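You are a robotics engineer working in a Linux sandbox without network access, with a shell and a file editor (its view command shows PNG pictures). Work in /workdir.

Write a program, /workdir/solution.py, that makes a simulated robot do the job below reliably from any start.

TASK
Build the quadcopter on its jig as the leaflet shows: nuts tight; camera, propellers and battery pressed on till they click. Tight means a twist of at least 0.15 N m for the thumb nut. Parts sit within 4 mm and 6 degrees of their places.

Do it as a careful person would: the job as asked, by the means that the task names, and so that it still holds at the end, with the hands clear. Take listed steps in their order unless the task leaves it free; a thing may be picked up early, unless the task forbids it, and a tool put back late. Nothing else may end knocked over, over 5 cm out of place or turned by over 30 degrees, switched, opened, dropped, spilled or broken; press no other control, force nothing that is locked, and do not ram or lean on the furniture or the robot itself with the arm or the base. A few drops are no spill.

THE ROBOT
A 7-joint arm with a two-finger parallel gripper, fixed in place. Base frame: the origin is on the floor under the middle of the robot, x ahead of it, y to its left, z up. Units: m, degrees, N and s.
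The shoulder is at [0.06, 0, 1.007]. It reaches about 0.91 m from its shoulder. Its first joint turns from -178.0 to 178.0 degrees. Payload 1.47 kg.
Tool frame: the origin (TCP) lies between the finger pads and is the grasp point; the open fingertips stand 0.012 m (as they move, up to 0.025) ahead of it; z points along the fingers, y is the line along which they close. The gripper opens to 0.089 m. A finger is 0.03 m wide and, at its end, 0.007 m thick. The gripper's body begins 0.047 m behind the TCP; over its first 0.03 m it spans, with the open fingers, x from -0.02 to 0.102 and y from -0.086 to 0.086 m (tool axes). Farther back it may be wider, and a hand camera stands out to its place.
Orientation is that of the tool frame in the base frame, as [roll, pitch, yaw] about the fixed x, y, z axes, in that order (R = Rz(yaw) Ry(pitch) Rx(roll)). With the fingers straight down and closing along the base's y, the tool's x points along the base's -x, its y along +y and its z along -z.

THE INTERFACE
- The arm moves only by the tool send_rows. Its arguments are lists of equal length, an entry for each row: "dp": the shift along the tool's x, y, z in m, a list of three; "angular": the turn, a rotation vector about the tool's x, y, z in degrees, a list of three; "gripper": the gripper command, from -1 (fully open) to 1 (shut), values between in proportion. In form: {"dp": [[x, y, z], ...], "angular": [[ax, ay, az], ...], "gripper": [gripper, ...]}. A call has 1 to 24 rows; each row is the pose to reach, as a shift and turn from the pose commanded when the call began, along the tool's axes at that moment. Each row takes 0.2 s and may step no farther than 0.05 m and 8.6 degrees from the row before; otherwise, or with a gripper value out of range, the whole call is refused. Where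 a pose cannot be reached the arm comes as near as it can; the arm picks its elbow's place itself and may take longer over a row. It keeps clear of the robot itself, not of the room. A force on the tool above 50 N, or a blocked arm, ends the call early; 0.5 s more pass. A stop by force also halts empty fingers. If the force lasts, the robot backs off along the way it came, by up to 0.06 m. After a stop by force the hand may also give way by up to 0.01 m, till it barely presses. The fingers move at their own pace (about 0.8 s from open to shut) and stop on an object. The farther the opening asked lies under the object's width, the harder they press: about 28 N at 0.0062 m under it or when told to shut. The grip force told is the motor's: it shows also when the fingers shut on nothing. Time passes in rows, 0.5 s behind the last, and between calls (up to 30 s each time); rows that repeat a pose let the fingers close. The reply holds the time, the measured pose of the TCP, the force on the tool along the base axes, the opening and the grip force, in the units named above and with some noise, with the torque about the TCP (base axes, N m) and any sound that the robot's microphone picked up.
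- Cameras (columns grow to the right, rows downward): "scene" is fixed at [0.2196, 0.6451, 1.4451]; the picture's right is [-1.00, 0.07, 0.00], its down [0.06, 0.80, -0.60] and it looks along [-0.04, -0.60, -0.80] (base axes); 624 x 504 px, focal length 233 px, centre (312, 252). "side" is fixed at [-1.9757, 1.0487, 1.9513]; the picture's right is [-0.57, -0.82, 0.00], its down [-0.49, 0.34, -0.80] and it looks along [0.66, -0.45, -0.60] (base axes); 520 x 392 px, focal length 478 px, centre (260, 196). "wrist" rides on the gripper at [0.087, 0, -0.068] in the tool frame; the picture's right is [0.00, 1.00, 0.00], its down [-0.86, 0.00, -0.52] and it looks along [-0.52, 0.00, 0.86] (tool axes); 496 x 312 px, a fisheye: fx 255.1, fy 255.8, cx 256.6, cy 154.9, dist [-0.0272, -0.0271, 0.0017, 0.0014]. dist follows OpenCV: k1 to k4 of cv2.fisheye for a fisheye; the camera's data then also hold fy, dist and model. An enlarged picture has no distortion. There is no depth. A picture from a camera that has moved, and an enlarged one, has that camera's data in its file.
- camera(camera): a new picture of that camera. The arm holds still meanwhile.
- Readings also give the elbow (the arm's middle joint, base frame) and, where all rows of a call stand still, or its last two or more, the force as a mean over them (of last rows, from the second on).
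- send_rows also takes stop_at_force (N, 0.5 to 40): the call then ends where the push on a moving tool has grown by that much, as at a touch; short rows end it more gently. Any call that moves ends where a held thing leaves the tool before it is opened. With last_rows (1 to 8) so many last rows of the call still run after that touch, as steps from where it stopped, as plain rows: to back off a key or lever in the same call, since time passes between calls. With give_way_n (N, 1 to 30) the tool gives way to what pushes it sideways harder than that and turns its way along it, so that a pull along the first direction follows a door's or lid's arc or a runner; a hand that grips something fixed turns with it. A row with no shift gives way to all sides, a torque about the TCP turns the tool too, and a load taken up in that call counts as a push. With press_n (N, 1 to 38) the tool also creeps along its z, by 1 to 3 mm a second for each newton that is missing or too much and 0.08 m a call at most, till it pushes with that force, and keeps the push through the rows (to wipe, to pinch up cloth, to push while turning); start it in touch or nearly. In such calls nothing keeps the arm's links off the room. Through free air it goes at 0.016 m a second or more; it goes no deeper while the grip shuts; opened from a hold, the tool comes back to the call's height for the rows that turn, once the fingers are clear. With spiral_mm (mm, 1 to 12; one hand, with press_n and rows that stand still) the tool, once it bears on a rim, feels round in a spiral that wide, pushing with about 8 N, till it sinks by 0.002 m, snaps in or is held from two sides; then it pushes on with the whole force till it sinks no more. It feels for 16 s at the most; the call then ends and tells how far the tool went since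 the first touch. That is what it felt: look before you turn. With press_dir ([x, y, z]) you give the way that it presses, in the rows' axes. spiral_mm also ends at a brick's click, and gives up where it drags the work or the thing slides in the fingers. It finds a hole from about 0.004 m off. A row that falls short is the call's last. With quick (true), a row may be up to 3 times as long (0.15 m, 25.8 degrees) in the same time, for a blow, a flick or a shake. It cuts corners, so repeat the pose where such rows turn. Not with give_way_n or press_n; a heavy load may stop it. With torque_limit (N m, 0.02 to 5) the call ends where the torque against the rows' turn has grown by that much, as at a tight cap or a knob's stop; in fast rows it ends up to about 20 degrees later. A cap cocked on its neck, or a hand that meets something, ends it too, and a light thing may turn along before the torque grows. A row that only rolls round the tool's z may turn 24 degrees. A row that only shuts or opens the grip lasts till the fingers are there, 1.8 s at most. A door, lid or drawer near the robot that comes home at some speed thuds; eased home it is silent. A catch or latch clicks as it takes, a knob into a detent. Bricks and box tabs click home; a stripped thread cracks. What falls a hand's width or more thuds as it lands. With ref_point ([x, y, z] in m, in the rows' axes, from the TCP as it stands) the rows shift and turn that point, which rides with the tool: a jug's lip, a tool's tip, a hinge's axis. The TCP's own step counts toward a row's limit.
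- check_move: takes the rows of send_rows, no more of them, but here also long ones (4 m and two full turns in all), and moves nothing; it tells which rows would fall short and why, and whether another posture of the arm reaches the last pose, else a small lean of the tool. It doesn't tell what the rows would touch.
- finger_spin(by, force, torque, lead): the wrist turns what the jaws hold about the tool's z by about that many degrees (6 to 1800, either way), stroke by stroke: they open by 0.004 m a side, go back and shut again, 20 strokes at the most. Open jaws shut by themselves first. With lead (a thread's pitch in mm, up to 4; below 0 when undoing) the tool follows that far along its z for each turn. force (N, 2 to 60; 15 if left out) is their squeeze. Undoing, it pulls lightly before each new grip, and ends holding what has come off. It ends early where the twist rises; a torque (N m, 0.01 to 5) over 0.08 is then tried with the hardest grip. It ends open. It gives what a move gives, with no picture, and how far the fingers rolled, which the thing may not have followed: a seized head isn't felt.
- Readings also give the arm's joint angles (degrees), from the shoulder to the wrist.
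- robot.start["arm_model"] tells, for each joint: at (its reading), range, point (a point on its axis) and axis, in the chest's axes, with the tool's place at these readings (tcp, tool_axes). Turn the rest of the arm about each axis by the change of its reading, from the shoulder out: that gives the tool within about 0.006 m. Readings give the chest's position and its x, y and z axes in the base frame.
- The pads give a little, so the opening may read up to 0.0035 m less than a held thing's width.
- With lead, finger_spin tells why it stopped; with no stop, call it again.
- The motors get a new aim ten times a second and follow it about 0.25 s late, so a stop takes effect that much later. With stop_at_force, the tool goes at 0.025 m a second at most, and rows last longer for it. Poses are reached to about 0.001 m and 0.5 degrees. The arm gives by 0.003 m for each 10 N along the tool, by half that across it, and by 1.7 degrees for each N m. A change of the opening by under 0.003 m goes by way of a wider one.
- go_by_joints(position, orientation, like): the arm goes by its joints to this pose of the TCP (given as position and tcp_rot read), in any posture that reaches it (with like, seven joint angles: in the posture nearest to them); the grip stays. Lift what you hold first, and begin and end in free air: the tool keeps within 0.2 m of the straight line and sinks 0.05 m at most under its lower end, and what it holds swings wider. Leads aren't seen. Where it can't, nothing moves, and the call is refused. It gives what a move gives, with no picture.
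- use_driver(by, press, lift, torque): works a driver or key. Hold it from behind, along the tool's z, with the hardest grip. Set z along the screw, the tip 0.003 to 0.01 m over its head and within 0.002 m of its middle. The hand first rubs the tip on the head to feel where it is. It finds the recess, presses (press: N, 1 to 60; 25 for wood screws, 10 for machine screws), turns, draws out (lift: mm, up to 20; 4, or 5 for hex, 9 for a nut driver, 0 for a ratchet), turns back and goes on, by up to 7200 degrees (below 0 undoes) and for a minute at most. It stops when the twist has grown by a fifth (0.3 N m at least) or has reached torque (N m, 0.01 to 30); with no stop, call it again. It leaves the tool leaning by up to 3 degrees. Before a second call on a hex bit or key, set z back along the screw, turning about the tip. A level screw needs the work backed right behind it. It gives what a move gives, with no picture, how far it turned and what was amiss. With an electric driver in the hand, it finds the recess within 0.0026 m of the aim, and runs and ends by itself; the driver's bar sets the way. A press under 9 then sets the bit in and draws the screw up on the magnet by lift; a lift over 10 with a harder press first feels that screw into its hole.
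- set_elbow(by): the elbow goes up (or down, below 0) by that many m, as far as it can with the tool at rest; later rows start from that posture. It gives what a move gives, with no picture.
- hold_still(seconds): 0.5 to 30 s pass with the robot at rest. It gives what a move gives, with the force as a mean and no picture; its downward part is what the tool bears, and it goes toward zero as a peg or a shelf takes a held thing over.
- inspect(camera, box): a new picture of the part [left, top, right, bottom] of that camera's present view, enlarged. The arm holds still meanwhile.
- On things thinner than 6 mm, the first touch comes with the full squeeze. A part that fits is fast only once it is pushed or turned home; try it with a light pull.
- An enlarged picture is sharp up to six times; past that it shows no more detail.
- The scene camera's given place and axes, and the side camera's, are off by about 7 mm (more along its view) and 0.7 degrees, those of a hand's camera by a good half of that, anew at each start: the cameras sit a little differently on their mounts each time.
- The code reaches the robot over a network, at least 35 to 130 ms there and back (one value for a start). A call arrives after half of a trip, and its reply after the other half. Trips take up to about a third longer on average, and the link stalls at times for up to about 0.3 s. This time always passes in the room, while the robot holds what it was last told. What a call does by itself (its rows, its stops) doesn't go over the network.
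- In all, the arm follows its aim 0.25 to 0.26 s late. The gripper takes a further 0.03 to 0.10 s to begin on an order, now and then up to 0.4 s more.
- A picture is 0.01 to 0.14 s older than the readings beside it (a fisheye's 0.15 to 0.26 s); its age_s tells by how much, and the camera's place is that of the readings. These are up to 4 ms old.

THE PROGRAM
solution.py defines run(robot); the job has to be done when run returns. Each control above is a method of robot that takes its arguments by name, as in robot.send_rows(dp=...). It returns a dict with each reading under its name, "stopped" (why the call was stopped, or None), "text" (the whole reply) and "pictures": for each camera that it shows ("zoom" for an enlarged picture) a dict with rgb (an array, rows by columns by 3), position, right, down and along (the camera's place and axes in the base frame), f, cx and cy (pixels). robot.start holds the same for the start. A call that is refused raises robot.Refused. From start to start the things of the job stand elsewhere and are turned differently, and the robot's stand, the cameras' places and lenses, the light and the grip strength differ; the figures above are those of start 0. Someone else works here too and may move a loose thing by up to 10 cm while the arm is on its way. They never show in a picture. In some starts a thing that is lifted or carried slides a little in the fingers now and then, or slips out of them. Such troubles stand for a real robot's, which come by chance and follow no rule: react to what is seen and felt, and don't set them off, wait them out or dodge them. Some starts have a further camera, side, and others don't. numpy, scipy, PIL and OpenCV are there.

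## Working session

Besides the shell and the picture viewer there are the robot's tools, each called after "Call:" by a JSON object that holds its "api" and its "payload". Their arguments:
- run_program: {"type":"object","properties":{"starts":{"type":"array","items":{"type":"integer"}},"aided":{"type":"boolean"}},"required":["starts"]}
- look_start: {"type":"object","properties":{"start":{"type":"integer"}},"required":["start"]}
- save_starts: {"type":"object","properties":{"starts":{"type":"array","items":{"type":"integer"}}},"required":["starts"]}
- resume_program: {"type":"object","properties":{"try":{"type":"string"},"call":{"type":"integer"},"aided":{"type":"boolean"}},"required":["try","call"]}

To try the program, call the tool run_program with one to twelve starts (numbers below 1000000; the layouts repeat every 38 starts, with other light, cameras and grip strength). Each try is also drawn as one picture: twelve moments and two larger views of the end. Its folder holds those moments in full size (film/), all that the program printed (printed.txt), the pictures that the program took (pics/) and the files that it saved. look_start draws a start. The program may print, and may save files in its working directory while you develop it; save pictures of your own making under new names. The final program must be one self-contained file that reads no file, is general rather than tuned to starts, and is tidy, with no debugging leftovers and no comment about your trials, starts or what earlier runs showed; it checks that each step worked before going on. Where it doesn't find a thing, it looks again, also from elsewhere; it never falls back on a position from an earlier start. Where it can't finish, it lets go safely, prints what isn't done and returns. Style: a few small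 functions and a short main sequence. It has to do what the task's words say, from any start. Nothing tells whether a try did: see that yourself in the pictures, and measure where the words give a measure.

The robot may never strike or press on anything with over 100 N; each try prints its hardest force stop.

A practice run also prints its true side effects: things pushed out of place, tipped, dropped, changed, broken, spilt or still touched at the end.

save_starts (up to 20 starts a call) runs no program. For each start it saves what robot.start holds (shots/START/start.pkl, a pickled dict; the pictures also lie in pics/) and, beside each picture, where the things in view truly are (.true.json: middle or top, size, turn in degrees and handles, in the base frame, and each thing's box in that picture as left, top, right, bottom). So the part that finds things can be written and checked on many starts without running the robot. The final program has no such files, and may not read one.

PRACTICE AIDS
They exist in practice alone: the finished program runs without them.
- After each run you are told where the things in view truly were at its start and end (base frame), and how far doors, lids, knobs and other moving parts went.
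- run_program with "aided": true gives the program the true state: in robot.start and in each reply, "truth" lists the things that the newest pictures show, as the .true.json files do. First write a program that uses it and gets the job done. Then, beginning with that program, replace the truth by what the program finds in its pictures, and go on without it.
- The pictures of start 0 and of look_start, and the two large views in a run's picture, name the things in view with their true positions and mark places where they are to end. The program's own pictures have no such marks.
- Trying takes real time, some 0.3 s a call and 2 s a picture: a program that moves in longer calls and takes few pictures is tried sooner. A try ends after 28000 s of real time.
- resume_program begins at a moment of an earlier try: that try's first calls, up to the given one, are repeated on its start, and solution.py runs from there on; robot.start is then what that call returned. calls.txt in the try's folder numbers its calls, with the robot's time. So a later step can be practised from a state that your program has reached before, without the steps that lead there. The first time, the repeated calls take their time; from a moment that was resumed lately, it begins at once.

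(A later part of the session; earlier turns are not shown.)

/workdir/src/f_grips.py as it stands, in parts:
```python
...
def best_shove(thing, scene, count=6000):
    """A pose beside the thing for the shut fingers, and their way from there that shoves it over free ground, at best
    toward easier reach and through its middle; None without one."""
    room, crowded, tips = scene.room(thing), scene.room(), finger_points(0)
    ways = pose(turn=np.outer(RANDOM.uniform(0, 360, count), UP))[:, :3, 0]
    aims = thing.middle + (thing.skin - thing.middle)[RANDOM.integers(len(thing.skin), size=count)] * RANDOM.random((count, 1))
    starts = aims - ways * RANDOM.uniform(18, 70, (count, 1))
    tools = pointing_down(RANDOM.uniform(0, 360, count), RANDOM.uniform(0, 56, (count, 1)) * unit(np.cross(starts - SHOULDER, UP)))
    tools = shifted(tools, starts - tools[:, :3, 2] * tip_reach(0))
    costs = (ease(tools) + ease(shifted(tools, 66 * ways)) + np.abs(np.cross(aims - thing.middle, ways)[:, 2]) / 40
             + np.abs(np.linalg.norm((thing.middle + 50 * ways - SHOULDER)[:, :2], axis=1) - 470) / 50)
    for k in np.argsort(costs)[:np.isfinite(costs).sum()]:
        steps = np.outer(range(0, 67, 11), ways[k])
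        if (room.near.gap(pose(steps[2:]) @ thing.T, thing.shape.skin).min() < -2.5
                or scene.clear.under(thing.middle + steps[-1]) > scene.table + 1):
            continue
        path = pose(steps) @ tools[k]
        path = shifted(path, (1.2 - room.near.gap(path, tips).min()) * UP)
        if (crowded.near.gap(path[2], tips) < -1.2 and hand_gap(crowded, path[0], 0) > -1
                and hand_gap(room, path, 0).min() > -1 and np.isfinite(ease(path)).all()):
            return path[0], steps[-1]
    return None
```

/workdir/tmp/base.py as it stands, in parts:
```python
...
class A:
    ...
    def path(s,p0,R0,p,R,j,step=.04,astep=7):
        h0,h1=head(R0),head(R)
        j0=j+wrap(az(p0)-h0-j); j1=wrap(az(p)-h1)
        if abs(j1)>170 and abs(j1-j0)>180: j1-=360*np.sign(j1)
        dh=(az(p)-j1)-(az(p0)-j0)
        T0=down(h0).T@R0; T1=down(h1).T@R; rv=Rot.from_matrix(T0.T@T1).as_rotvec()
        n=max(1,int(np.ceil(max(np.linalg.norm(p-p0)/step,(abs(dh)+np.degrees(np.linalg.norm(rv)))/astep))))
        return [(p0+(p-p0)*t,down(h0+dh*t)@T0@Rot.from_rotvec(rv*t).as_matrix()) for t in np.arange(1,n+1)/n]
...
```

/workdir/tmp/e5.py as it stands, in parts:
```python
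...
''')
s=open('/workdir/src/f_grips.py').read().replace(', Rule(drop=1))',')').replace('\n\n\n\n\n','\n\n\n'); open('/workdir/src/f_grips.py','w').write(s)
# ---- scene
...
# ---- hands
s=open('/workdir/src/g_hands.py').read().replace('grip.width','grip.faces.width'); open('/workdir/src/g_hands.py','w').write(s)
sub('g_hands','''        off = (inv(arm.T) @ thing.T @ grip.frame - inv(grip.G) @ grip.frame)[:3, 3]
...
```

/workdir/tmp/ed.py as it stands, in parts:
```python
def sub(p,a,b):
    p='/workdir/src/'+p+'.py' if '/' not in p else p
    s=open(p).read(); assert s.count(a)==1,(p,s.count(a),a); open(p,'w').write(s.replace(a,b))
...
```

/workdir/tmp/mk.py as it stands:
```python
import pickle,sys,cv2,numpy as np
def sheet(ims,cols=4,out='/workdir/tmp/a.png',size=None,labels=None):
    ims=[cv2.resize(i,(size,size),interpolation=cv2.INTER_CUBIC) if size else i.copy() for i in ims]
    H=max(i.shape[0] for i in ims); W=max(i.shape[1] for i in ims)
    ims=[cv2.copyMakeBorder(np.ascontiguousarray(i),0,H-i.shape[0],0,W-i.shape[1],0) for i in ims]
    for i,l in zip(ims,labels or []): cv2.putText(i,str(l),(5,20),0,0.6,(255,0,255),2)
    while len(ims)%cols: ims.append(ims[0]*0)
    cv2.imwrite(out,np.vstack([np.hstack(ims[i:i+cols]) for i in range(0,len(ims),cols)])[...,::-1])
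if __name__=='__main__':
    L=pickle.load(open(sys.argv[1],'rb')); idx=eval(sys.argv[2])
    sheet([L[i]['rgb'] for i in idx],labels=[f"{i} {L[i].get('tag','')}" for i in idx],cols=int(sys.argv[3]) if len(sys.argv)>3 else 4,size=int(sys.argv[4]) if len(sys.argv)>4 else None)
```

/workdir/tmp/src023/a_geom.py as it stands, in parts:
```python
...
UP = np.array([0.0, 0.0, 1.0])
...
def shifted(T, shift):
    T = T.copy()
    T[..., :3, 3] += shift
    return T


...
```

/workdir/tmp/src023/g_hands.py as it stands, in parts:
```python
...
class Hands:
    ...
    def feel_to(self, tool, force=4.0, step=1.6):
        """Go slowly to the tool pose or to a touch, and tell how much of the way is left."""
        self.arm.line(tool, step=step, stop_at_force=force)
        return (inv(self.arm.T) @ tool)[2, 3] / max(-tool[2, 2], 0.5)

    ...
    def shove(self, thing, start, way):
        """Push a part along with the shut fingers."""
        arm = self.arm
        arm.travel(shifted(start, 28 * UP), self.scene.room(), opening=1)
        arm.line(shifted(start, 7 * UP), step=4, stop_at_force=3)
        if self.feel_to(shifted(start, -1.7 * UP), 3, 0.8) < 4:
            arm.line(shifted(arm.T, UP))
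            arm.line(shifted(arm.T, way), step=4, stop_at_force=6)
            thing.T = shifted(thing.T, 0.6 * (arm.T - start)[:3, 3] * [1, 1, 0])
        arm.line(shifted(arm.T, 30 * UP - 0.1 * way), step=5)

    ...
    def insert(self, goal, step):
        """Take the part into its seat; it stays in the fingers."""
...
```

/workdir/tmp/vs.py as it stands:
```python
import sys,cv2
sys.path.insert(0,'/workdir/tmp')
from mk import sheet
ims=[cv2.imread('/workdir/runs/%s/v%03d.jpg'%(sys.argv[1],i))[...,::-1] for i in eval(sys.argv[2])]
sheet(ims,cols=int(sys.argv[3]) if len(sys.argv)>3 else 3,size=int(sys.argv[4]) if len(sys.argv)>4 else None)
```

```bash
cd /workdir && cat src/e_bench.py
```

```text
# ---------------------------------------------------------------- what lies on the bench

LEVEL = (20, 20, 20, 0.01, 0.01, 20)
FLAT = (20, 20, 0.3, 0.01, 0.01, 20)
SEATED = (2, 2, 0.8, 0.1, 0.1, 3)
FREE = (5, 5, 3, 8, 8, 20)
CLEAR_FIT, FAIR_FIT, POOR_FIT = 0.77, 0.64, 0.52
GRID = at(-520, -800), (900, 1400)


def on_plane(view, pixels, height):
    rays = view.rays(pixels)
    return view.eye + rays * ((height - view.eye[2]) / np.minimum(rays[:, 2], -0.05))[:, None]


def grid_points(frame, size, step):
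    x, y = np.mgrid[0:size[0]:step, 0:size[1]:step]
    return carry(frame, np.column_stack([x.ravel(), y.ravel(), np.zeros(x.size)])), x.shape


def find_jig(view):
    """The jig's likeliest pose in one picture of the bench, and its score."""
    planes = view.unexplained([])
    pixels = key_pixels(JIG, planes)
    if len(pixels) < 20:
        return None, 0

    def anywhere_below_the_shoulder(spots):
        return SHOULDER[2] - RANDOM.uniform(220, 320, len(spots))

    poses = [T for _, T in best_guesses(JIG, view, planes, pixels, anywhere_below_the_shoulder, 40000)]
    poses += [T @ at(16, 0, 0, 180) for T in poses]
    score = functools.partial(likeness, JIG.shape, view=view, planes=planes)
    return max((climb(score, T, JIG.shape.middle, view.eye, 5, (4, 0, 0, 0.6), 14) for T in poses), key=lambda r: r[1])


def find_cards(views, jig):
    """The cards that lie on both sides of the jig: their rectangles best part tan from bench top."""
    best = {}
    for yaw in range(-15, 16, 3):
        frame = jig @ at(z=-2, yaw=yaw) @ at(-350, -550)
        points, size = grid_points(frame, (700, 1100), 3)
        tan, count = np.zeros((2, len(points)), np.float32)
        for view in views:
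            cells, shown = view.cells(view.project(points)), view.shows(points)
            tan += shown * (view.planes[COLOURS.index("tan")][cells] / 255 - view.planes[COLOURS.index("table")][cells] / 255)
            count += shown
        for kind, side in itertools.product(CARDS, SIGNS):
            inside = np.pad(np.ones(((kind.shape.high - kind.shape.low)[:2] / 3).round().astype(int), np.float32), 5)
            template = (2 * inside - 1) * (1 - cv2.erode(inside, np.ones((15, 15))))
            fits = cv2.matchTemplate((tan / np.maximum(count, 1)).reshape(size), template, cv2.TM_CCORR)
            fits *= side * np.linspace(-1, 1, fits.shape[1]) > 0
            x, y = 3 * (np.unravel_index(fits.argmax(), fits.shape) + (np.array(template.shape) - 1) / 2)
            found = fits.max() / np.abs(template).sum(), kind, frame @ at(x, y, -6)
            best[kind, side] = max(best.get((kind, side), found), found, key=lambda b: b[0])
    pair = max(([best[key] for key in zip(CARDS, sides)] for sides in (SIGNS, SIGNS[::-1])), key=lambda p: p[0][0] + p[1][0])
    return [Thing(kind, refine(kind.shape, T, views, FLAT)[0], loose=False) for fit, kind, T in pair if fit > 0.4]


def table_mask(views, frame, things):
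    """Which cells of a 2 mm grid show bare bench top, which mostly card, and which may be hidden by known things."""
    points, size = grid_points(frame, GRID[1], 2)
    bare, covered = np.zeros((2, len(points)), bool)
    tan = np.zeros(len(points))
    for view in views:
        cells, shown = view.cells(view.project(points)), view.shows(points)
        table = (view.planes[COLOURS.index("table")] > 100).astype(np.uint8)
        bare |= shown & (cv2.morphologyEx(table, cv2.MORPH_OPEN, np.ones((3, 3)))[cells] > 0)
        tan += shown * (view.planes[COLOURS.index("tan")][cells] - 128.0)
        for thing in things:
            if view.shows(thing.skin).any():
                covered |= shown & view.mask(thing.shape.solids, thing.T, 3)[cells]
    _, labels, stats, _ = cv2.connectedComponentsWithStats(bare.reshape(size).astype(np.uint8))
    return np.isin(labels, 1 + np.flatnonzero(stats[1:, 4] > 300)), tan.reshape(size) > 0, covered.reshape(size)


def surroundings(views, jig, things):
    """The bench top, a wall just past its edges but for the front one, and all else that stands on it, as a relief."""
    frame = jig @ at(z=-8) @ GRID[0]
    bare, tan, covered = table_mask(views, frame, things)
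    outline = cv2.approxPolyDP(cv2.convexHull(cv2.findNonZero(bare.astype(np.uint8))), 2, True)
    top = cv2.fillConvexPoly(np.zeros(bare.shape, np.uint8), outline, 1) > 0
    strange = cv2.morphologyEx((top & ~bare & ~covered).astype(np.uint8), cv2.MORPH_OPEN, np.ones((4, 4)))
    upright = cv2.morphologyEx(strange, cv2.MORPH_OPEN, cv2.getStructuringElement(cv2.MORPH_ELLIPSE, (45, 45)))
    upright = cv2.dilate(upright, np.ones((35, 35))) * strange
    foreign = cv2.morphologyEx((tan & ~covered).astype(np.uint8), cv2.MORPH_OPEN, np.ones((7, 7)))
    foreign = cv2.morphologyEx(foreign, cv2.MORPH_CLOSE, np.ones((21, 21))) * strange
    heights = 30 * strange + 10 * foreign + np.minimum(5 * np.cumsum(upright[::-1], 0)[::-1], 290) * upright
    last = np.flatnonzero(top.sum(1) > 0.8 * top.sum(1).max())[-1] - 20
    front = (np.arange(len(top))[:, None] > last) & top[last]
    skirting = cv2.dilate(top.astype(np.uint8), np.ones((15, 15))) > 0
    heights = np.where(top, heights, np.where(front | skirting, -200, 1500)).astype(np.float32)
    return Relief(frame, cv2.resize(heights, GRID[1][::-1], interpolation=cv2.INTER_NEAREST))


def print_shown(T, views):
    """Above zero if the views show print on top of a battery in this pose, and below zero if they show that face blank."""
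    spots, size = grid_points(T @ at(-20, -11, 24), (40, 22), 0.5)
    total = 0
    for view in views:
        facing = unit(view.eye - spots.mean(0)) @ T[:3, 2]
        if facing > 0.2 and view.shows(spots).mean() > 0.95:
            rgb = view.rgb[view.cells(view.project(spots))].reshape(*size, 3).astype(np.float32)
            detail = cv2.GaussianBlur(rgb[..., 0], (0, 0), 1) - cv2.GaussianBlur(rgb[..., 0], (0, 0), 5)
            total += facing * min(np.percentile(np.abs(detail), 70) / (rgb.mean() + 10) - 0.04, 0.04)
    return total


class Scene:
    """The fixtures and parts that have been found, and the room around them."""

    def __init__(self, jig, views):
        self.jig = Thing(JIG, jig, loose=False)
        self.things = [self.jig, *find_cards(views, jig)]
        self.table = jig[2, 3] - 8
        self.chart(views)

    def chart(self, views):
        self.backdrop = surroundings(views, self.jig.T, self.things)
        standing = self.backdrop.heights > 35
        self.clear = Relief(self.backdrop.frame, cv2.erode(standing.astype(np.float32), np.ones((21, 21))) * 999
                            + (cv2.dilate(self.backdrop.heights, np.ones((41, 41))) < -100) * np.float32(999))
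        self.elbow_room = Relief(self.backdrop.frame, cv2.distanceTransform(np.uint8(self.backdrop.heights < 120), cv2.DIST_L2, 5))
        self.inland = Relief(self.backdrop.frame, cv2.distanceTransform(np.uint8(self.backdrop.heights > -100), cv2.DIST_L2, 5))
        self.bare = Relief(self.backdrop.frame, np.zeros_like(self.backdrop.heights))
        self.reserve()

    def reserve(self):
        """Chart where the quadcopter will stand, with room for the fingers, and where no part is to be parked."""
        self.finished = [Thing(step.kind, self.jig.T @ ON_JIG @ step.seat, loose=False) for step in STEPS]
        self.workplace = self.bare.with_things(self.finished).widened(18)
        self.no_parking = self.workplace.widened(16)

    def loose(self, kind=None):
        return [t for t in self.things if t.loose and kind in (None, t.kind)]

    def missing(self, kind):
        return sum(step.kind is kind for step in STEPS) - sum(t.kind is kind for t in self.things)

    def relief(self, *without):
        return self.backdrop.with_things([t for t in self.things if t not in without])

    def ground(self):
        """What a loose part can lie on, without the pins and a little short of the edges."""
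        ground = self.bare.with_things([t for t in self.things if not t.loose])
        return Relief(ground.frame, cv2.erode(ground.heights, np.ones((7, 7))))

    def room(self, *without):
        return Room(self.relief(*without), carry(self.jig.T, (20, 0, -8)))

    def forget_clutter(self):
        """Drop the small unexplained spots from the chart: they are loose parts, or their shadows."""
        heights = self.backdrop.heights
        large = cv2.dilate((heights > 35).astype(np.uint8), np.ones((61, 61))) > 0
        heights[(heights == 30) & ~large] = 0

    def avoid(self, points):
        """Keep away from here when parking: something is there that has not been seen."""
        self.no_parking.heights[self.no_parking.cells(carry(self.no_parking.into, points))] = 999
        self.no_parking = self.no_parking.widened(2)

    def in_the_way(self):
        """The loose parts that lie where the quadcopter or the fingers around it will be, the highest first."""
        things = [t for t in self.loose() if self.workplace.under(t.skin).max() > self.table + 1]
        return sorted(things, key=lambda t: -t.skin[:, 2].mean())

    def neighbours(self, thing, within=40):
        """The other loose parts near this one, the nearest first."""
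        gaps = {t: cKDTree(t.skin[:, :2]).query(thing.skin[:, :2])[0].min() for t in self.loose() if t is not thing}
        return sorted((t for t in gaps if gaps[t] < within), key=gaps.get)

    def lying_on(self, thing):
        """A loose part that lies across this one, if there is any."""
        own = self.bare.with_things([thing]).heights
        for other in self.neighbours(thing, 8):
            theirs = self.bare.with_things([other]).heights
            both = (own > 0) & (theirs > 0)
            if both.sum() > 12 and np.median((theirs - own)[both]) > 0:
                return other
        return None

    def burden(self, thing):
        """How awkward the thing is to get at."""
        return (50 * bool(self.lying_on(thing)) + 10 * len(self.neighbours(thing, 12)) + tilt_of(thing.T)
                + 60 * thing.tries - 300 * (thing in self.in_the_way()))

    def right_way_up(self, thing, T, views):
        """The pose or the one turned over, going by a battery's print or by the sweep of a propeller's blades."""
        kind = thing.kind
        if kind.over is None:
            return T
        if kind is BATTERY:
            return max(T, T @ kind.over, key=lambda P: print_shown(P, views) + 0.002 * P[:3, 2] @ thing.T[:3, 2])
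        fits = [refine(kind.shape, P, views, FREE, self.around(thing), reaches=(7, 5, 3, 2, 2)) for P in (T, T @ kind.over)]
        return max(fits, key=lambda fit: fit[1] + 0.02 * fit[0][2, 2])[0]

    def confirm(self, thing, views, view):
        """Whether a last view from close by still shows the thing in its place; if so, it is measured with that view too."""
        T, found = refine(thing.shape, thing.T, [view], (1, 1, 1, 1, 1, 1), self.around(thing), reaches=(8, 5, 3))
        if found < 0.35 or thing.kind.apart(T, thing.T) > 2.5:
            return False
        T, _ = refine(thing.shape, thing.T, [view, *views], FREE, self.around(thing), reaches=(5, 3, 2))
        thing.T = self.right_way_up(thing, T, [view, *views])
        return angle_between(thing.T, T) < 90

    def seated(self, thing, views, within=2.4):
        """Whether the views show the thing lying flat in the seat where it is thought to be; if so, it is measured there."""
        fit = functools.partial(refine, thing.shape, views=views, others=self.around(thing))
        T, found = fit(thing.T, spread=SEATED, reaches=(10, 7, 5, 3, 2))
        rival = max(fit(shifted(thing.T, lift * UP), spread=FREE)[1] for lift in (0, 4))
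        self.check = T, found, rival
        if found < max(0.45, rival - 0.12) or thing.kind.apart(T, thing.T) > within:
            return False
        thing.T = shifted(T, (thing.T - T)[:3, 3] * UP)
        return True

    def around(self, thing):
        """What may hide a part of this thing."""
        return [(t.shape.solids, t.T) for t in self.things if t is not thing and t.kind not in CARDS
                and np.linalg.norm(t.middle - thing.middle) < t.shape.radius + thing.shape.radius + 20]

    def settle(self, thing, views, planes, ground, size):
        """Move the thing to where it fits the views best, and tell how well it fits there."""
        kind, points = thing.kind, thing.shape.skin[::max(len(thing.shape.skin) // 120, 1)]

        def looks(poses):
            return np.mean([likeness(kind.shape, poses, view, planes[view]) for view in views], 0)

        def odds(poses):
            gap = ground.gap(poses, points)
            sunk, afloat = np.clip(-gap - 1, 0, 6), np.maximum(gap - 1, 0)
            return -kind.unrest(poses) - (0.035 if len(views) > 1 else 0.012) * sunk - 0.003 * afloat

        if size:
            thing.T, _ = climb(lambda T: looks(T) + odds(T), thing.T, kind.shape.middle, views[0].eye, size, (2, 3, 3, 2), 11)
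        thing.T, found = refine(kind.shape, thing.T, views, FREE, self.around(thing))
        if len(kind.twins) > 2 and 20 < tilt_of(thing.T) < 160:
            thing.T = thing.T @ at(yaw=bearing(thing.T[2]) - 90)
        fits = np.array([looks(thing.T[None])[0], found])
        fit = (np.sum(fits - 0.7 * np.maximum(fits - (0.85, 0.75), 0)) + odds(thing.T[None])[0]) / 1.6
        fit -= 0.25 * np.mean(self.backdrop.under(thing.skin) > self.table + 35)
        if len(views) == 1:
            sight = views[0].eye - thing.middle
            thing.T = shifted(thing.T, sight / sight[2] * np.clip(-ground.gap(thing.T, points) - 0.5, 0, 6))
        return fit

    @staticmethod
    def views_of(thing, views, least=0.0):
        """Up to three of the views that show the most of this thing."""
        shares = np.array([view.shows(thing.skin).mean() for view in views])
        ranks = shares - [0.02 * np.linalg.norm((thing.middle - view.eye)[:2]) / 100 for view in views]
        return [views[k] for k in np.argsort(-ranks)[:3] if shares[k] >= max(0.8 * shares.max(), least)]

    def search(self, kind, views, ground, least_area=25):
        """The likeliest thing of this kind in what the views leave unexplained, and how well it fits."""
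        planes, guessed = {view: view.unexplained(self.things) for view in views}, []
        for view in views:
            scale = (view.eye[2] - self.table) / view.f
            pixels = key_pixels(kind, planes[view], 2 * (kind.shape.radius / scale) ** 2)
            spots = on_plane(view, pixels, self.table + 8)
            off = [np.linalg.norm((spots - v.eye)[:, :2], axis=1) + 999 * ~v.shows(spots) for v in views]
            screened = np.max([self.clear.under(on_plane(view, pixels, self.table + z)) for z in (8, 60, 120)], 0)
            pixels = pixels[(np.argmin(off, 0) == views.index(view)) & (screened < self.table + 1)]
            area = len(pixels) * scale ** 2
            if area > least_area:
                count = int(np.clip(area * 8, 4000, 30000))
                guessed += best_guesses(kind, view, planes[view], pixels, ground.under, count)
        best = None, 0
        for score, T in sorted(guessed, key=lambda g: -g[0])[:7]:
            if score > max(0.3, best[1] - 0.3):
                for other in kind.alike:
                    thing = Thing(kind, T @ other)
                    fit = self.settle(thing, self.views_of(thing, views), planes, ground, 3)
                    best = max(best, (thing, fit), key=lambda b: b[1])
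        return best

    def measure(self, thing, views, ground, afresh):
        """Fit a loose part to the views anew, or forget it if they show that it has gone."""
        self.things.remove(thing)
        planes = {view: view.unexplained(self.things) for view in views}
        trials = [Thing(thing.kind, thing.T) for _ in range(2)]
        fits = [(self.settle(t, views, planes, ground, size), t) for t, size in zip(trials, (0, 3))]
        if afresh:
            other, fit = self.search(thing.kind, views, ground)
            fits += [(fit - 0.002 * np.linalg.norm(other.middle - thing.middle), other)] if other else []
        fit, best = max(fits, key=lambda f: f[0])
        if fit > POOR_FIT:
            thing.T, thing.fit = self.right_way_up(thing, best.T, views), fit
            self.things.append(thing)

    def discover(self, kind, views, ground, bar):
        """Note one more thing of this kind if the views show it; with none missing, one out of view was moved here."""
        unseen = [t for t in self.loose(kind) if not self.views_of(t, views, 0.75)]
        if not self.missing(kind) and not (unseen and kind.key in HUES and bar == CLEAR_FIT):
            return False
        thing, fit = self.search(kind, views, ground, 25 if self.missing(kind) else 70)
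        if fit < bar:
            return False
        if not self.missing(kind):
            moved = min(unseen, key=lambda t: distance(t.T, thing.T))
            if np.linalg.norm(moved.middle - thing.middle) > 130 or self.no_parking.under(thing.middle) > self.table + 1:
                return False
            self.things.remove(moved)
        thing.T, thing.fit = self.right_way_up(thing, thing.T, self.views_of(thing, views)), fit
        self.things.append(thing)
        return True

    def update(self, views, afresh=None, bars=(CLEAR_FIT, FAIR_FIT)):
        """Measure the loose parts in these views, and look for further ones, the plain cases first."""
        ground = self.ground()
        for thing in sorted(self.loose(), key=lambda t: t is afresh) if views else ():
            seeing = self.views_of(thing, views, 0.5 if thing is afresh else 0.75)
            if seeing:
                self.measure(thing, seeing, ground, thing is afresh)
        for bar, kind in itertools.product(bars, SEARCH_ORDER) if views else ():
            for _ in range(2):
                if not self.discover(kind, views, ground, bar):
                    break
```

```bash
cd /workdir && python - <<'E'
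import sys; sys.path.insert(0,'tmp')
from ed import *
sub('src/g_hands.py',"if self.feel_to(shifted(start, -1.7 * UP), 3, 0.8) < 4:","if self.feel_to(shifted(start, -3.5 * UP), 3, 0.8) < 5.8:")
sub('src/f_grips.py',"np.abs(np.cross(aims - thing.middle, ways)[:, 2]) / 40","np.abs(np.cross(aims - thing.middle, ways)[:, 2]) / 15")
E
cat tmp/ed.py | head -30; grep -n "3.5 \* UP\|/ 15" src/*.py; grep -v "  \. " runs/023_start25/out.txt | grep -n "" | sed -n '/STEP 12/,/STEP 14/p' | cut -c1-200; grep -v "  \. " runs/023_start25/out.txt | grep "nut" | head -20 | cut -c1-200
```

```text
def sub(p,a,b):
    p='/workdir/src/'+p+'.py' if '/' not in p else p
    s=open(p).read(); assert s.count(a)==1,(p,s.count(a),a); open(p,'w').write(s.replace(a,b))
def func(p,name,new):
    """replace a def (top-level or method) by new text"""
    import ast
    p='/workdir/src/'+p+'.py'; s=open(p).read(); L=s.split('\n')
    n=[n for n in ast.walk(ast.parse(s)) if isinstance(n,(ast.FunctionDef,ast.ClassDef)) and n.name==name]; assert len(n)==1,(name,len(n)); n=n[0]
    a=min([n.lineno]+[d.lineno for d in n.decorator_list])-1
    L[a:n.end_lineno]=new.strip('\n').split('\n') if new.strip() else []
    open(p,'w').write('\n'.join(L))
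src/c_arm.py:182:            doubt = self.doubt + 0.08 + (distance(aim, self.aim) / 150) ** 2
src/f_grips.py:167:    costs = (ease(tools) + ease(shifted(tools, 66 * ways)) + np.abs(np.cross(aims - thing.middle, ways)[:, 2]) / 15
src/g_hands.py:297:        if self.feel_to(shifted(start, -3.5 * UP), 3, 0.8) < 5.8:
202: 528  881.0 ==== STEP 12 thumb nut real 957 cpu 65 mem 523
203: 532  888.8 find thumb nut fit1.04 at[202. 343.  -2.] t1  [134, 135]
204: 532  888.8 pick thumb nut w24 m1.17 drop0.0 pitch0 roll0 tip[0.  0.  6.3] to [-44.  -0.  48.]
205: 535  898.1 confirm True 136 [-0.01 -0.01 -0.02] [-0.1  0.  -0. ]
206: 538  903.1    left -0.6
207: 544  917.3 held 137 0.11  | 0.49 d[0.1 0.  0.1] r[-0.2  1.  -0.1] | 0.57 d[-0.1 -0.1  0.3] r[-0.9  0.8  0.3] 
208: 549  924.8    left 5.6
209: 549  924.8 lowered True 4.0
210: 549  924.8 inserted [ 0.11 -0.12  3.96] [ 0.2 -0.1 -0.1]
211: 551  929.0 turned 283 of 283 (23, 0.2) M 0.01
212: 557  939.6 turned 279 of 279 (23, 0.2) M -0.03
213: 563  949.9 turned 278 of 278 (23, 0.2) M -0.02
214: 569  960.5 turned 280 of 280 (23, 0.2) M 0.03
215: 575  970.8 turned 278 of 278 (23, 0.2) M -0.02
216: 581  981.4 turned 278 of 278 (23, 0.2) M 0.04
217: 587  990.7 turned 123 of 123 (23, 0.2) M 0.01
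218: 595 1000.2 check thumb nut True 0.70 0.72 [0.42 0.13 0.76] [-0.  -0.  -0.3] 139 
219: 595 1000.2 BUILT thumb nut [0.44 0.05 0.  ] [  0.    0.  -10.3] 
220: 595 1000.2 ==== STEP 13 thumb nut real 1135 cpu 67 mem 523
221: 597 1004.1    - lost thumb nut fit0.79 at[-356.  244.    6.] t30 
222: 631 1047.8    + found thumb nut fit0.95 at[-351.  262.    3.] t34 
223: 633 1052.3    - lost thumb nut fit0.95 at[-351.  262.    3.] t34 
224: 694 1137.5 !! no thumb nut was found
225: 753 1218.8    + found thumb nut fit0.97 at[156. 101.  -2.] t13 
226: 757 1227.3 find thumb nut fit1.02 at[155. 101.  -2.] t4  [216, 217]
227: 757 1227.3 pick thumb nut w24 m1.15 drop0.0 pitch0 roll0 tip[0.  0.  6.3] to [44. -0. 49.]
228: 760 1235.3 confirm True 218 [-0.05 -0.21 -0.12] [-0.7  0.3 -0.1]
229: 763 1240.6    left 0.4
230: 767 1246.7 held 219 1.80  | 0.15 d[-0.1  0.2 -0.1] r[0.1 0.  0. ] | 0.58 d[-1.5  0.  -1.1] r[-0.8  3.4  0.5] 
231: 767 1246.7 !! the thumb nut slid in the fingers
232: 769 1251.7 held 220 0.06  | 0.62 d[-0. -0. -0.] r[ 0.  -0.3  0. ] | 0.57 d[ 0.5 -0.1 -0.2] r[-0.8 -1.5 -0.4] 
233: 770 1254.9    left 1.4
234: 773 1258.2 parked thumb nut fit1.02 at[  20. -152.    4.] t0 
235: 773 1258.2 frame [0, 1, 2, 3, 4, 5, 6, 7, 8, 9, 10, 11, 12]
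236: 778 1265.1 find thumb nut fit1.00 at[  18. -154.    4.] t1  [221, 222]
237: 778 1265.1 pick thumb nut w24 m1.36 drop0.0 pitch0 roll0 tip[0.  0.  6.3] to [44. -0. 49.]
238: 780 1267.7 confirm True 223 [ 0.05 -0.15 -0.04] [-0.8 -0.2 -2. ]
239: 783 1272.7    left -0.3
240: 787 1278.0 held 224 0.10  | 0.58 d[-0.1  0.1 -0. ] r[0.2 0.9 0. ] | 0.59 d[-0.1 -0.   0. ] r[1.5 1.3 0.3] 
241: 792 1285.5    left 5.6
242: 792 1285.5 lowered True 4.5
243: 792 1285.5 inserted [0.14 0.13 4.52] [-0.   0.1 -0.1]
244: 794 1289.5 turned 293 of 293 (23, 0.2) M -0.03
245: 800 1300.1 turned 290 of 290 (23, 0.2) M 0.01
246: 806 1310.6 turned 290 of 290 (23, 0.2) M 0.02
247: 812 1321.3 turned 289 of 289 (23, 0.2) M 0.02
248: 818 1332.0 turned 289 of 289 (23, 0.2) M 0.03
249: 824 1342.6 turned 289 of 289 (23, 0.2) M -0.01
250: 830 1350.9 turned 61 of 61 (23, 0.2) M 0.05
251: 838 1360.7 check thumb nut True 0.67 0.66 [-0.16 -0.28  0.38] [-0.  -0.  -0.1] 226 
252: 838 1360.7 BUILT thumb nut [-0.2  -0.25  0.  ] [  0.    0.1 -10.1] 
253: 840 1365.7    left -0.2
254: 846 1375.9 turned 300 of 300 (13, 0.24) M -0.02
255: 852 1390.8 turned 240 of 290 (13, 0.235) M -0.07
256: 858 1398.7 turned 19 of 290 (13, 0.22999999999999998) M -0.14
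257: 861 1402.0 TIGHT False
258: 863 1406.5    left -1.1
259: 869 1416.4 turned 299 of 299 (13, 0.24) M 0.05
260: 875 1429.2 turned 102 of 278 (13, 0.235) M -0.10
261: 881 1435.9 turned 4 of 290 (13, 0.22999999999999998) M -0.05
262: 884 1439.2 TIGHT False
263: 886 1443.5    left -0.6
264: 892 1449.0 turned 4 of 300 (13, 0.24) M -0.05
265: 895 1452.3 TIGHT True
266: 895 1452.3 ==== STEP 14 yellow propeller real 1844 cpu 88 mem 523
  62   93.3    + found thumb nut fit1.04 at[203. 344.  -1.] t8 
  62   93.3    + found thumb nut fit0.79 at[-356.  244.    6.] t30 
 528  881.0 ==== STEP 12 thumb nut real 957 cpu 65 mem 523
 532  888.8 find thumb nut fit1.04 at[202. 343.  -2.] t1  [134, 135]
 532  888.8 pick thumb nut w24 m1.17 drop0.0 pitch0 roll0 tip[0.  0.  6.3] to [-44.  -0.  48.]
 595 1000.2 check thumb nut True 0.70 0.72 [0.42 0.13 0.76] [-0.  -0.  -0.3] 139 
 595 1000.2 BUILT thumb nut [0.44 0.05 0.  ] [  0.    0.  -10.3] 
 595 1000.2 ==== STEP 13 thumb nut real 1135 cpu 67 mem 523
 597 1004.1    - lost thumb nut fit0.79 at[-356.  244.    6.] t30 
 631 1047.8    + found thumb nut fit0.95 at[-351.  262.    3.] t34 
 633 1052.3    - lost thumb nut fit0.95 at[-351.  262.    3.] t34 
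 694 1137.5 !! no thumb nut was found
 753 1218.8    + found thumb nut fit0.97 at[156. 101.  -2.] t13 
 757 1227.3 find thumb nut fit1.02 at[155. 101.  -2.] t4  [216, 217]
 757 1227.3 pick thumb nut w24 m1.15 drop0.0 pitch0 roll0 tip[0.  0.  6.3] to [44. -0. 49.]
 767 1246.7 !! the thumb nut slid in the fingers
 773 1258.2 parked thumb nut fit1.02 at[  20. -152.    4.] t0 
 778 1265.1 find thumb nut fit1.00 at[  18. -154.    4.] t1  [221, 222]
 778 1265.1 pick thumb nut w24 m1.36 drop0.0 pitch0 roll0 tip[0.  0.  6.3] to [44. -0. 49.]
 838 1360.7 check thumb nut True 0.67 0.66 [-0.16 -0.28  0.38] [-0.  -0.  -0.1] 226 
```

```bash
cd /workdir && grep -n -B45 -A25 "does not go" runs/023_start85/out.txt | cut -c1-200
```

```text
910- 818 1388.6   . send_rows 1 {} z816.7 j49,32,-48 F [-0.2, -0.2, 1.7] M [0.01, 0.01, -0.01] o12.9 g28  
911- 818 1388.6 rub (1.6,) [ 0.  -0.1 -0.2]
912- 819 1390.5   . send_rows 18 {'stop_at_force': 3} z816.8 j49,32,-47 F [-0.3, -1.4, 1.2] M [-0.03, 0.03, -0.01] o12.9 g28 STOP row 6: touch 
913- 819 1390.5    left 9.9
914- 820 1391.3   . send_rows 1 {} z816.7 j49,32,-48 F [-1.3, -0.1, 4.0] M [-0.04, 0.06, -0.03] o12.9 g28  
915- 821 1396.3   . send_rows 22 {'stop_at_force': 5} z816.6 j49,32,-48 F [-0.5, 0.2, 2.4] M [-0.02, 0.0, -0.03] o12.9 g28  
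916- 822 1397.2   . send_rows 1 {} z816.6 j49,32,-48 F [-0.1, -0.5, 2.6] M [-0.01, 0.01, -0.04] o12.9 g28  
917- 822 1397.2 rub (np.float64(2.3),) [ 0.3 -0.9 -0.2]
918- 823 1398.5   . send_rows 18 {'stop_at_force': 3} z816.7 j49,32,-48 F [0.5, -0.7, 1.0] M [0.01, 0.05, 0.0] o12.9 g28 STOP row 4: touch 
919- 823 1398.5    left 10.5
920- 824 1399.3   . send_rows 1 {} z816.7 j49,32,-48 F [-0.5, 1.0, 2.4] M [-0.02, 0.0, -0.02] o12.9 g28  
921- 825 1404.3   . send_rows 22 {'stop_at_force': 5} z816.8 j48,32,-47 F [-0.2, 0.2, 2.9] M [0.02, 0.03, 0.0] o12.9 g28  
922- 826 1405.1   . send_rows 1 {} z816.8 j48,32,-48 F [-0.4, 0.4, 0.6] M [0.0, 0.01, -0.05] o12.9 g28  
923- 826 1405.1 rub (np.float64(3.0),) [-0.5 -0.2  0.1]
924- 827 1406.4   . send_rows 19 {'stop_at_force': 3} z816.8 j48,32,-47 F [0.2, -0.2, 1.9] M [0.02, 0.0, 0.0] o12.9 g28 STOP row 4: touch 
925- 827 1406.4    left 10.6
926- 827 1406.4 lowered False 9.3
927- 828 1408.0   . send_rows 5 {} z822.7 j48,31,-47 F [0.0, -0.2, 0.9] M [0.03, 0.0, -0.01] o12.9 g28  
928- 829 1408.0 held 183 0.03  | 0.81 d[ 0. -0.  0.] r[-0.1  0.1 -0.1] | 0.85 d[-0.2 -0.  -0.1] r[ 0.9  0.5 -0.2] 
929- 830 1409.3   . send_rows 2 {'stop_at_force': 4} z822.3 j48,32,-47 F [-0.1, 0.7, -0.8] M [0.02, 0.01, 0.04] o12.9 g28  
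930- 831 1410.1   . send_rows 1 {'stop_at_force': 4} z819.7 j48,32,-47 F [-0.1, 0.4, -0.7] M [0.01, -0.02, -0.02] o12.9 g28  
931- 832 1410.9   . send_rows 1 {'stop_at_force': 4} z818.3 j48,32,-47 F [-0.4, 0.0, 0.1] M [0.02, -0.04, -0.04] o12.9 g28  
932- 833 1411.7   . send_rows 1 {'stop_at_force': 4} z817.3 j48,32,-47 F [-0.5, -0.2, 0.1] M [-0.01, -0.02, -0.01] o12.9 g28  
933- 834 1413.5   . send_rows 19 {'stop_at_force': 3} z816.8 j48,32,-47 F [-0.1, 0.6, 0.6] M [-0.01, 0.03, 0.02] o12.9 g28 STOP row 6: touch 
934- 834 1413.5    left 10.7
935- 835 1414.3   . send_rows 1 {} z816.5 j48,32,-47 F [0.1, 0.0, 2.7] M [0.04, 0.01, 0.01] o12.9 g28  
936- 836 1419.3   . send_rows 22 {'stop_at_force': 5} z816.5 j48,32,-47 F [-0.4, -0.5, 2.3] M [0.02, 0.02, 0.03] o12.9 g28  
937- 837 1420.1   . send_rows 1 {} z816.5 j48,32,-47 F [0.0, -0.6, 1.5] M [-0.03, 0.04, 0.03] o12.9 g28  
938- 837 1420.1 rub (1.6,) [-0.1 -0.3 -0.3]
939- 838 1421.3   . send_rows 18 {'stop_at_force': 3} z816.5 j48,32,-47 F [-0.1, -0.6, 0.3] M [-0.02, -0.05, 0.02] o12.9 g27 STOP row 3: touch 
940- 838 1421.3    left 10.3
941- 839 1422.1   . send_rows 1 {} z816.8 j48,32,-47 F [0.8, 0.6, 2.1] M [-0.01, -0.04, 0.01] o12.9 g28  
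942- 840 1426.9   . send_rows 22 {'stop_at_force': 5} z815.4 j48,32,-46 F [-1.7, 1.3, 0.6] M [0.02, 0.02, -0.02] o12.9 g28 STOP row 21: touch 
943- 841 1427.7   . send_rows 1 {} z815.8 j48,32,-47 F [-2.8, 0.4, 1.5] M [0.02, 0.04, -0.01] o12.9 g28  
944- 841 1427.7 rub (np.float64(2.3),) [-0.5 -0.2 -0.7]
945- 842 1429.2   . send_rows 17 {'stop_at_force': 3} z815.3 j48,32,-47 F [-1.1, -0.6, 0.9] M [-0.04, 0.02, -0.01] o12.9 g28 STOP row 4: touch 
946- 842 1429.2    left 9.4
947- 843 1430.0   . send_rows 1 {} z815.2 j48,32,-47 F [-1.0, -1.0, 2.3] M [0.0, 0.07, -0.03] o12.9 g27  
948- 844 1433.9   . send_rows 22 {'stop_at_force': 5} z815.6 j48,32,-47 F [-1.7, -0.7, 0.7] M [-0.04, 0.05, 0.02] o12.9 g28 STOP row 17: touch 
949- 844 1433.9 rub (np.float64(3.0),) [1.3 0.9 0.3]
950- 845 1435.4   . send_rows 17 {'stop_at_force': 3} z815.4 j48,32,-47 F [-0.8, -0.5, 0.7] M [-0.01, 0.07, 0.02] o12.9 g28 STOP row 5: touch 
951- 845 1435.4    left 9.4
952- 845 1435.4 lowered False 7.9
953- 846 1437.2   . send_rows 6 {} z823.5 j47,32,-47 F [-0.1, -0.7, 0.2] M [-0.01, 0.01, 0.02] o12.9 g28  
954- 847 1437.2 held 184 0.06  | 0.83 d[-0.  0. -0.] r[-0.1  0.1 -0.1] | 0.86 d[-0.6  0.   0.1] r[ 0.9  0.5 -0.2] 
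955: 847 1437.2 !! the yellow propeller does not go into its seat
956- 848 1440.3   . send_rows 9 {} z783.3 j61,29,-4 F [-0.8, 0.5, -0.5] M [0.0, -0.02, 0.02] o12.9 g28  
957- 849 1440.3 held 185 0.09  | 0.83 d[0.1 0.  0.1] r[0.1 0.5 0.1] | 0.83 d[-0.5  0.   0.2] r[0.7 0.9 0. ] 
958- 850 1443.1   . send_rows 11 {'stop_at_force': 2.5} z771.4 j61,31,-4 F [0.5, -0.4, 0.2] M [0.01, -0.01, 0.01] o12.9 g28 STOP row 9: touch 
959- 850 1443.1    left 4.5
960- 851 1444.3   . send_rows 2 {} z771.4 j61,31,-4 F [-0.1, -0.4, 0.1] M [0.01, 0.02, -0.01] o20.9 g0  
961- 852 1445.5   . send_rows 3 {} z786.9 j61,29,-3 F [0.0, -0.6, -0.6] M [0.01, 0.01, 0.0] o20.9 g0  
962- 853 1446.5   . send_rows 2 {} z805.3 j61,27,-3 F [0.5, -0.5, -0.8] M [0.0, 0.03, 0.0] o20.9 g0  
963- 853 1446.5 parked yellow propeller fit1.04 at[ -16. -176.    1.] t0 
964- 853 1446.5 frame [0, 1, 2, 3, 4, 5, 6, 7, 8, 9, 10, 11, 12, 13]
965- 854 1447.5   . send_rows 1 {} z822.6 j61,26,-3 F [0.3, -0.3, 0.1] M [-0.04, 0.01, -0.02] o20.9 g0  
966- 855 1450.5   . send_rows 8 {} z868.0 j55,11,0 F [-1.2, 0.0, 0.7] M [-0.01, 0.01, -0.04] o88.4 g0  
967- 857 1453.3   . send_rows 10 {} z878.9 j46,41,6 F [-0.8, 0.2, -0.4] M [-0.03, -0.02, 0.02] o88.4 g0  
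968- 858 1453.3 check yellow motor arm True 0.70 0.69 [ 0.37 -0.41  0.59] [-0.  -0.  -0.2] 187 
969- 859 1456.7   . send_rows 12 {} z842.1 j70,16,-2 F [-0.2, -0.4, 0.6] M [-0.01, 0.01, 0.03] o88.4 g0  
970- 861 1460.1   . send_rows 13 {} z856.9 j72,24,-47 F [0.4, 0.8, 0.0] M [0.02, -0.04, 0.01] o88.4 g0  
971- 862 1460.1 find yellow propeller fit1.05 at[   4. -335.    4.] t5  [188, 189]
972- 862 1460.1 pick yellow propeller w14 m1.16 drop0.0 pitch0 roll0 tip[0.  0.  1.8] to [-68. -75.  34.]
973- 863 1465.8   . send_rows 22 {} z827.8 j84,28,86 F [-0.9, -0.1, 0.1] M [0.01, 0.03, 0.02] o22.2 g0  
974- 864 1467.6   . send_rows 6 {} z806.6 j85,32,103 F [-0.4, -0.4, -0.3] M [-0.02, 0.01, -0.01] o22.2 g0  
975- 865 1467.6 confirm True 190 [ 0.07 -0.05 -0.06] [ 0.   0.  -0.1]
976- 866 1469.0   . send_rows 3 {'stop_at_force': 5} z797.3 j85,33,103 F [-0.5, 0.3, 0.3] M [-0.05, 0.01, 0.03] o22.2 g0  
977- 867 1470.2   . send_rows 3 {'stop_at_force': 5} z787.1 j86,34,102 F [0.6, 0.2, 0.5] M [-0.03, -0.03, -0.01] o22.2 g0  
978- 868 1472.8   . send_rows 10 {'stop_at_force': 3} z773.5 j86,35,102 F [0.4, -0.7, -0.1] M [0.03, 0.04, -0.05] o22.2 g0  
979- 868 1472.8    left 0.3
980- 869 1474.2   . send_rows 2 {} z773.6 j86,35,102 F [0.2, -0.1, 0.2] M [0.03, 0.0, -0.01] o13.1 g28  
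```

```bash
cd /workdir && grep -v "  \. " runs/023_start85/out.txt | sed -n '/STEP 14/,/STEP 17/p' | cut -c1-200 | head -90; python tmp/vs.py 023_start85 "[178,179,180,181,182,183]" 3 420
```

```text
 771 1315.4 ==== STEP 14 yellow propeller real 1787 cpu 76 mem 505
 775 1320.5 check yellow motor arm False 0.22 0.24 [0.16 0.74 0.24] [ 0.   0.  -0.1] 172 
 779 1327.5 find yellow propeller fit1.04 at[-153. -407.   -3.] t0  [173, 174]
 779 1327.5 pick yellow propeller w14 m-0.21 drop0.9 pitch-6 roll-7 tip[ 0.1 -0.1  3.1] to [ -16. -272.   -3.]
 781 1331.1 confirm True 175 [0.03 0.05 0.  ] [-0.2 -0.  -0. ]
 784 1336.3    left 1.0
 788 1342.3 held 176 0.37  | 0.76 d[-0.2 -0.3 -0.1] r[ 0.   2.  -0.6] | 0.84 d[-0.6 -0.3  0.1] r[ 2.7  2.5 -0.6] 
 789 1345.2    left 5.8
 792 1348.6 parked yellow propeller fit1.04 at[ -16. -272.    1.] t0 
 797 1355.5 check yellow motor arm False 0.26 0.70 [-0.82 -0.63 -0.77] [ 0.   0.  -2.3] 178 
 801 1362.1 find yellow propeller fit1.04 at[ -16. -272.    3.] t1  [179, 180]
 801 1362.1 pick yellow propeller w14 m1.19 drop0.0 pitch0 roll0 tip[0.  0.  1.8] to [-67. -75.  34.]
 803 1366.1 confirm True 181 [-0.02  0.2  -0.32] [ 0.7 -0.4  0. ]
 806 1371.3    left -1.1
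 810 1376.3 held 182 0.08  | 0.85 d[-0.1 -0.  -0. ] r[-0.3 -0.2 -0.4] | 0.84 d[-0.2 -0.  -0.2] r[-2.   0.2 -0.4] 
 815 1382.0    left 11.6
 818 1388.6 rub (1.6,) [ 0.  -0.1 -0.2]
 819 1390.5    left 9.9
 822 1397.2 rub (np.float64(2.3),) [ 0.3 -0.9 -0.2]
 823 1398.5    left 10.5
 826 1405.1 rub (np.float64(3.0),) [-0.5 -0.2  0.1]
 827 1406.4    left 10.6
 827 1406.4 lowered False 9.3
 829 1408.0 held 183 0.03  | 0.81 d[ 0. -0.  0.] r[-0.1  0.1 -0.1] | 0.85 d[-0.2 -0.  -0.1] r[ 0.9  0.5 -0.2] 
 834 1413.5    left 10.7
 837 1420.1 rub (1.6,) [-0.1 -0.3 -0.3]
 838 1421.3    left 10.3
 841 1427.7 rub (np.float64(2.3),) [-0.5 -0.2 -0.7]
 842 1429.2    left 9.4
 844 1433.9 rub (np.float64(3.0),) [1.3 0.9 0.3]
 845 1435.4    left 9.4
 845 1435.4 lowered False 7.9
 847 1437.2 held 184 0.06  | 0.83 d[-0.  0. -0.] r[-0.1  0.1 -0.1] | 0.86 d[-0.6  0.   0.1] r[ 0.9  0.5 -0.2] 
 847 1437.2 !! the yellow propeller does not go into its seat
 849 1440.3 held 185 0.09  | 0.83 d[0.1 0.  0.1] r[0.1 0.5 0.1] | 0.83 d[-0.5  0.   0.2] r[0.7 0.9 0. ] 
 850 1443.1    left 4.5
 853 1446.5 parked yellow propeller fit1.04 at[ -16. -176.    1.] t0 
 853 1446.5 frame [0, 1, 2, 3, 4, 5, 6, 7, 8, 9, 10, 11, 12, 13]
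 858 1453.3 check yellow motor arm True 0.70 0.69 [ 0.37 -0.41  0.59] [-0.  -0.  -0.2] 187 
 862 1460.1 find yellow propeller fit1.05 at[   4. -335.    4.] t5  [188, 189]
 862 1460.1 pick yellow propeller w14 m1.16 drop0.0 pitch0 roll0 tip[0.  0.  1.8] to [-68. -75.  34.]
 865 1467.6 confirm True 190 [ 0.07 -0.05 -0.06] [ 0.   0.  -0.1]
 868 1472.8    left 0.3
 873 1481.5 held 191 0.33  | 0.82 d[0.2 0.1 0.2] r[-0.6  1.2 -1.3] | 0.83 d[0.1 0.1 0.3] r[-1.1  1.5 -1.3] 
 878 1489.2    left 3.2
 878 1489.2 lowered True 1.0
 878 1489.2 inserted [-0.31  0.06  1.04] [ 0.4 -0.   0.1]
 881 1492.6 BUILT yellow propeller [0. 0. 0.] [0. 0. 0.] 
 881 1492.6 ==== STEP 15 red propeller real 2053 cpu 83 mem 505
 885 1499.3 check red motor arm True 0.72 0.73 [0.18 0.21 0.22] [-0. -0. -0.] 193 
 889 1506.8 find red propeller fit1.05 at[ -64. -386.    3.] t1  [194, 195]
 889 1506.8 pick red propeller w14 m1.19 drop0.0 pitch0 roll0 tip[0.  0.  1.8] to [-67.  75.  35.]
 891 1511.4 confirm True 196 [ 0.12  0.04 -0.16] [ 0.5 -0.3  0.1]
 894 1516.6    left 0.6
 898 1523.4 held 197 0.18  | 0.82 d[-0.1 -0.1 -0.1] r[0.1 1.6 0.2] | 0.82 d[-0.2 -0.1  0.1] r[-0.6  1.6  0.3] 
 903 1531.1    left 2.6
 903 1531.1 lowered True 1.0
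 903 1531.1 inserted [0.46 0.49 1.05] [-0.1 -0.4 -0.1]
 906 1534.7 BUILT red propeller [0. 0. 0.] [-0.  0. -0.] 
 906 1534.7 ==== STEP 16 red propeller real 2102 cpu 85 mem 505
 910 1541.4 check red motor arm True 0.76 0.74 [-0.43  2.08  0.7 ] [0.  0.  1.7] 199 
 914 1547.5 find red propeller fit1.05 at[ -4. 137.  -3.] t2  [200, 201]
 914 1547.5 pick red propeller w14 m1.18 drop0.0 pitch0 roll0 tip[0.  0.  1.8] to [ 67. -74.  34.]
 916 1554.0 confirm True 202 [-0.55 -0.11 -0.42] [-0.2  2.7 -0.7]
 919 1559.2    left 0.5
 923 1564.8 held 203 0.14  | 0.78 d[-0.1 -0.1 -0. ] r[0.1 0.7 0.4] | 0.81 d[-0.5 -0.2  0.4] r[0.9 0.7 0.3] 
 928 1572.7    left 3.2
 928 1572.7 lowered True 1.7
 928 1572.7 inserted [ 0.46 -0.98  1.68] [-0.3  0.1  0.1]
 931 1576.0 BUILT red propeller [0. 0. 0.] [-0. -0. -0.] 
 931 1576.0 ==== STEP 17 yellow propeller real 2145 cpu 87 mem 505
```

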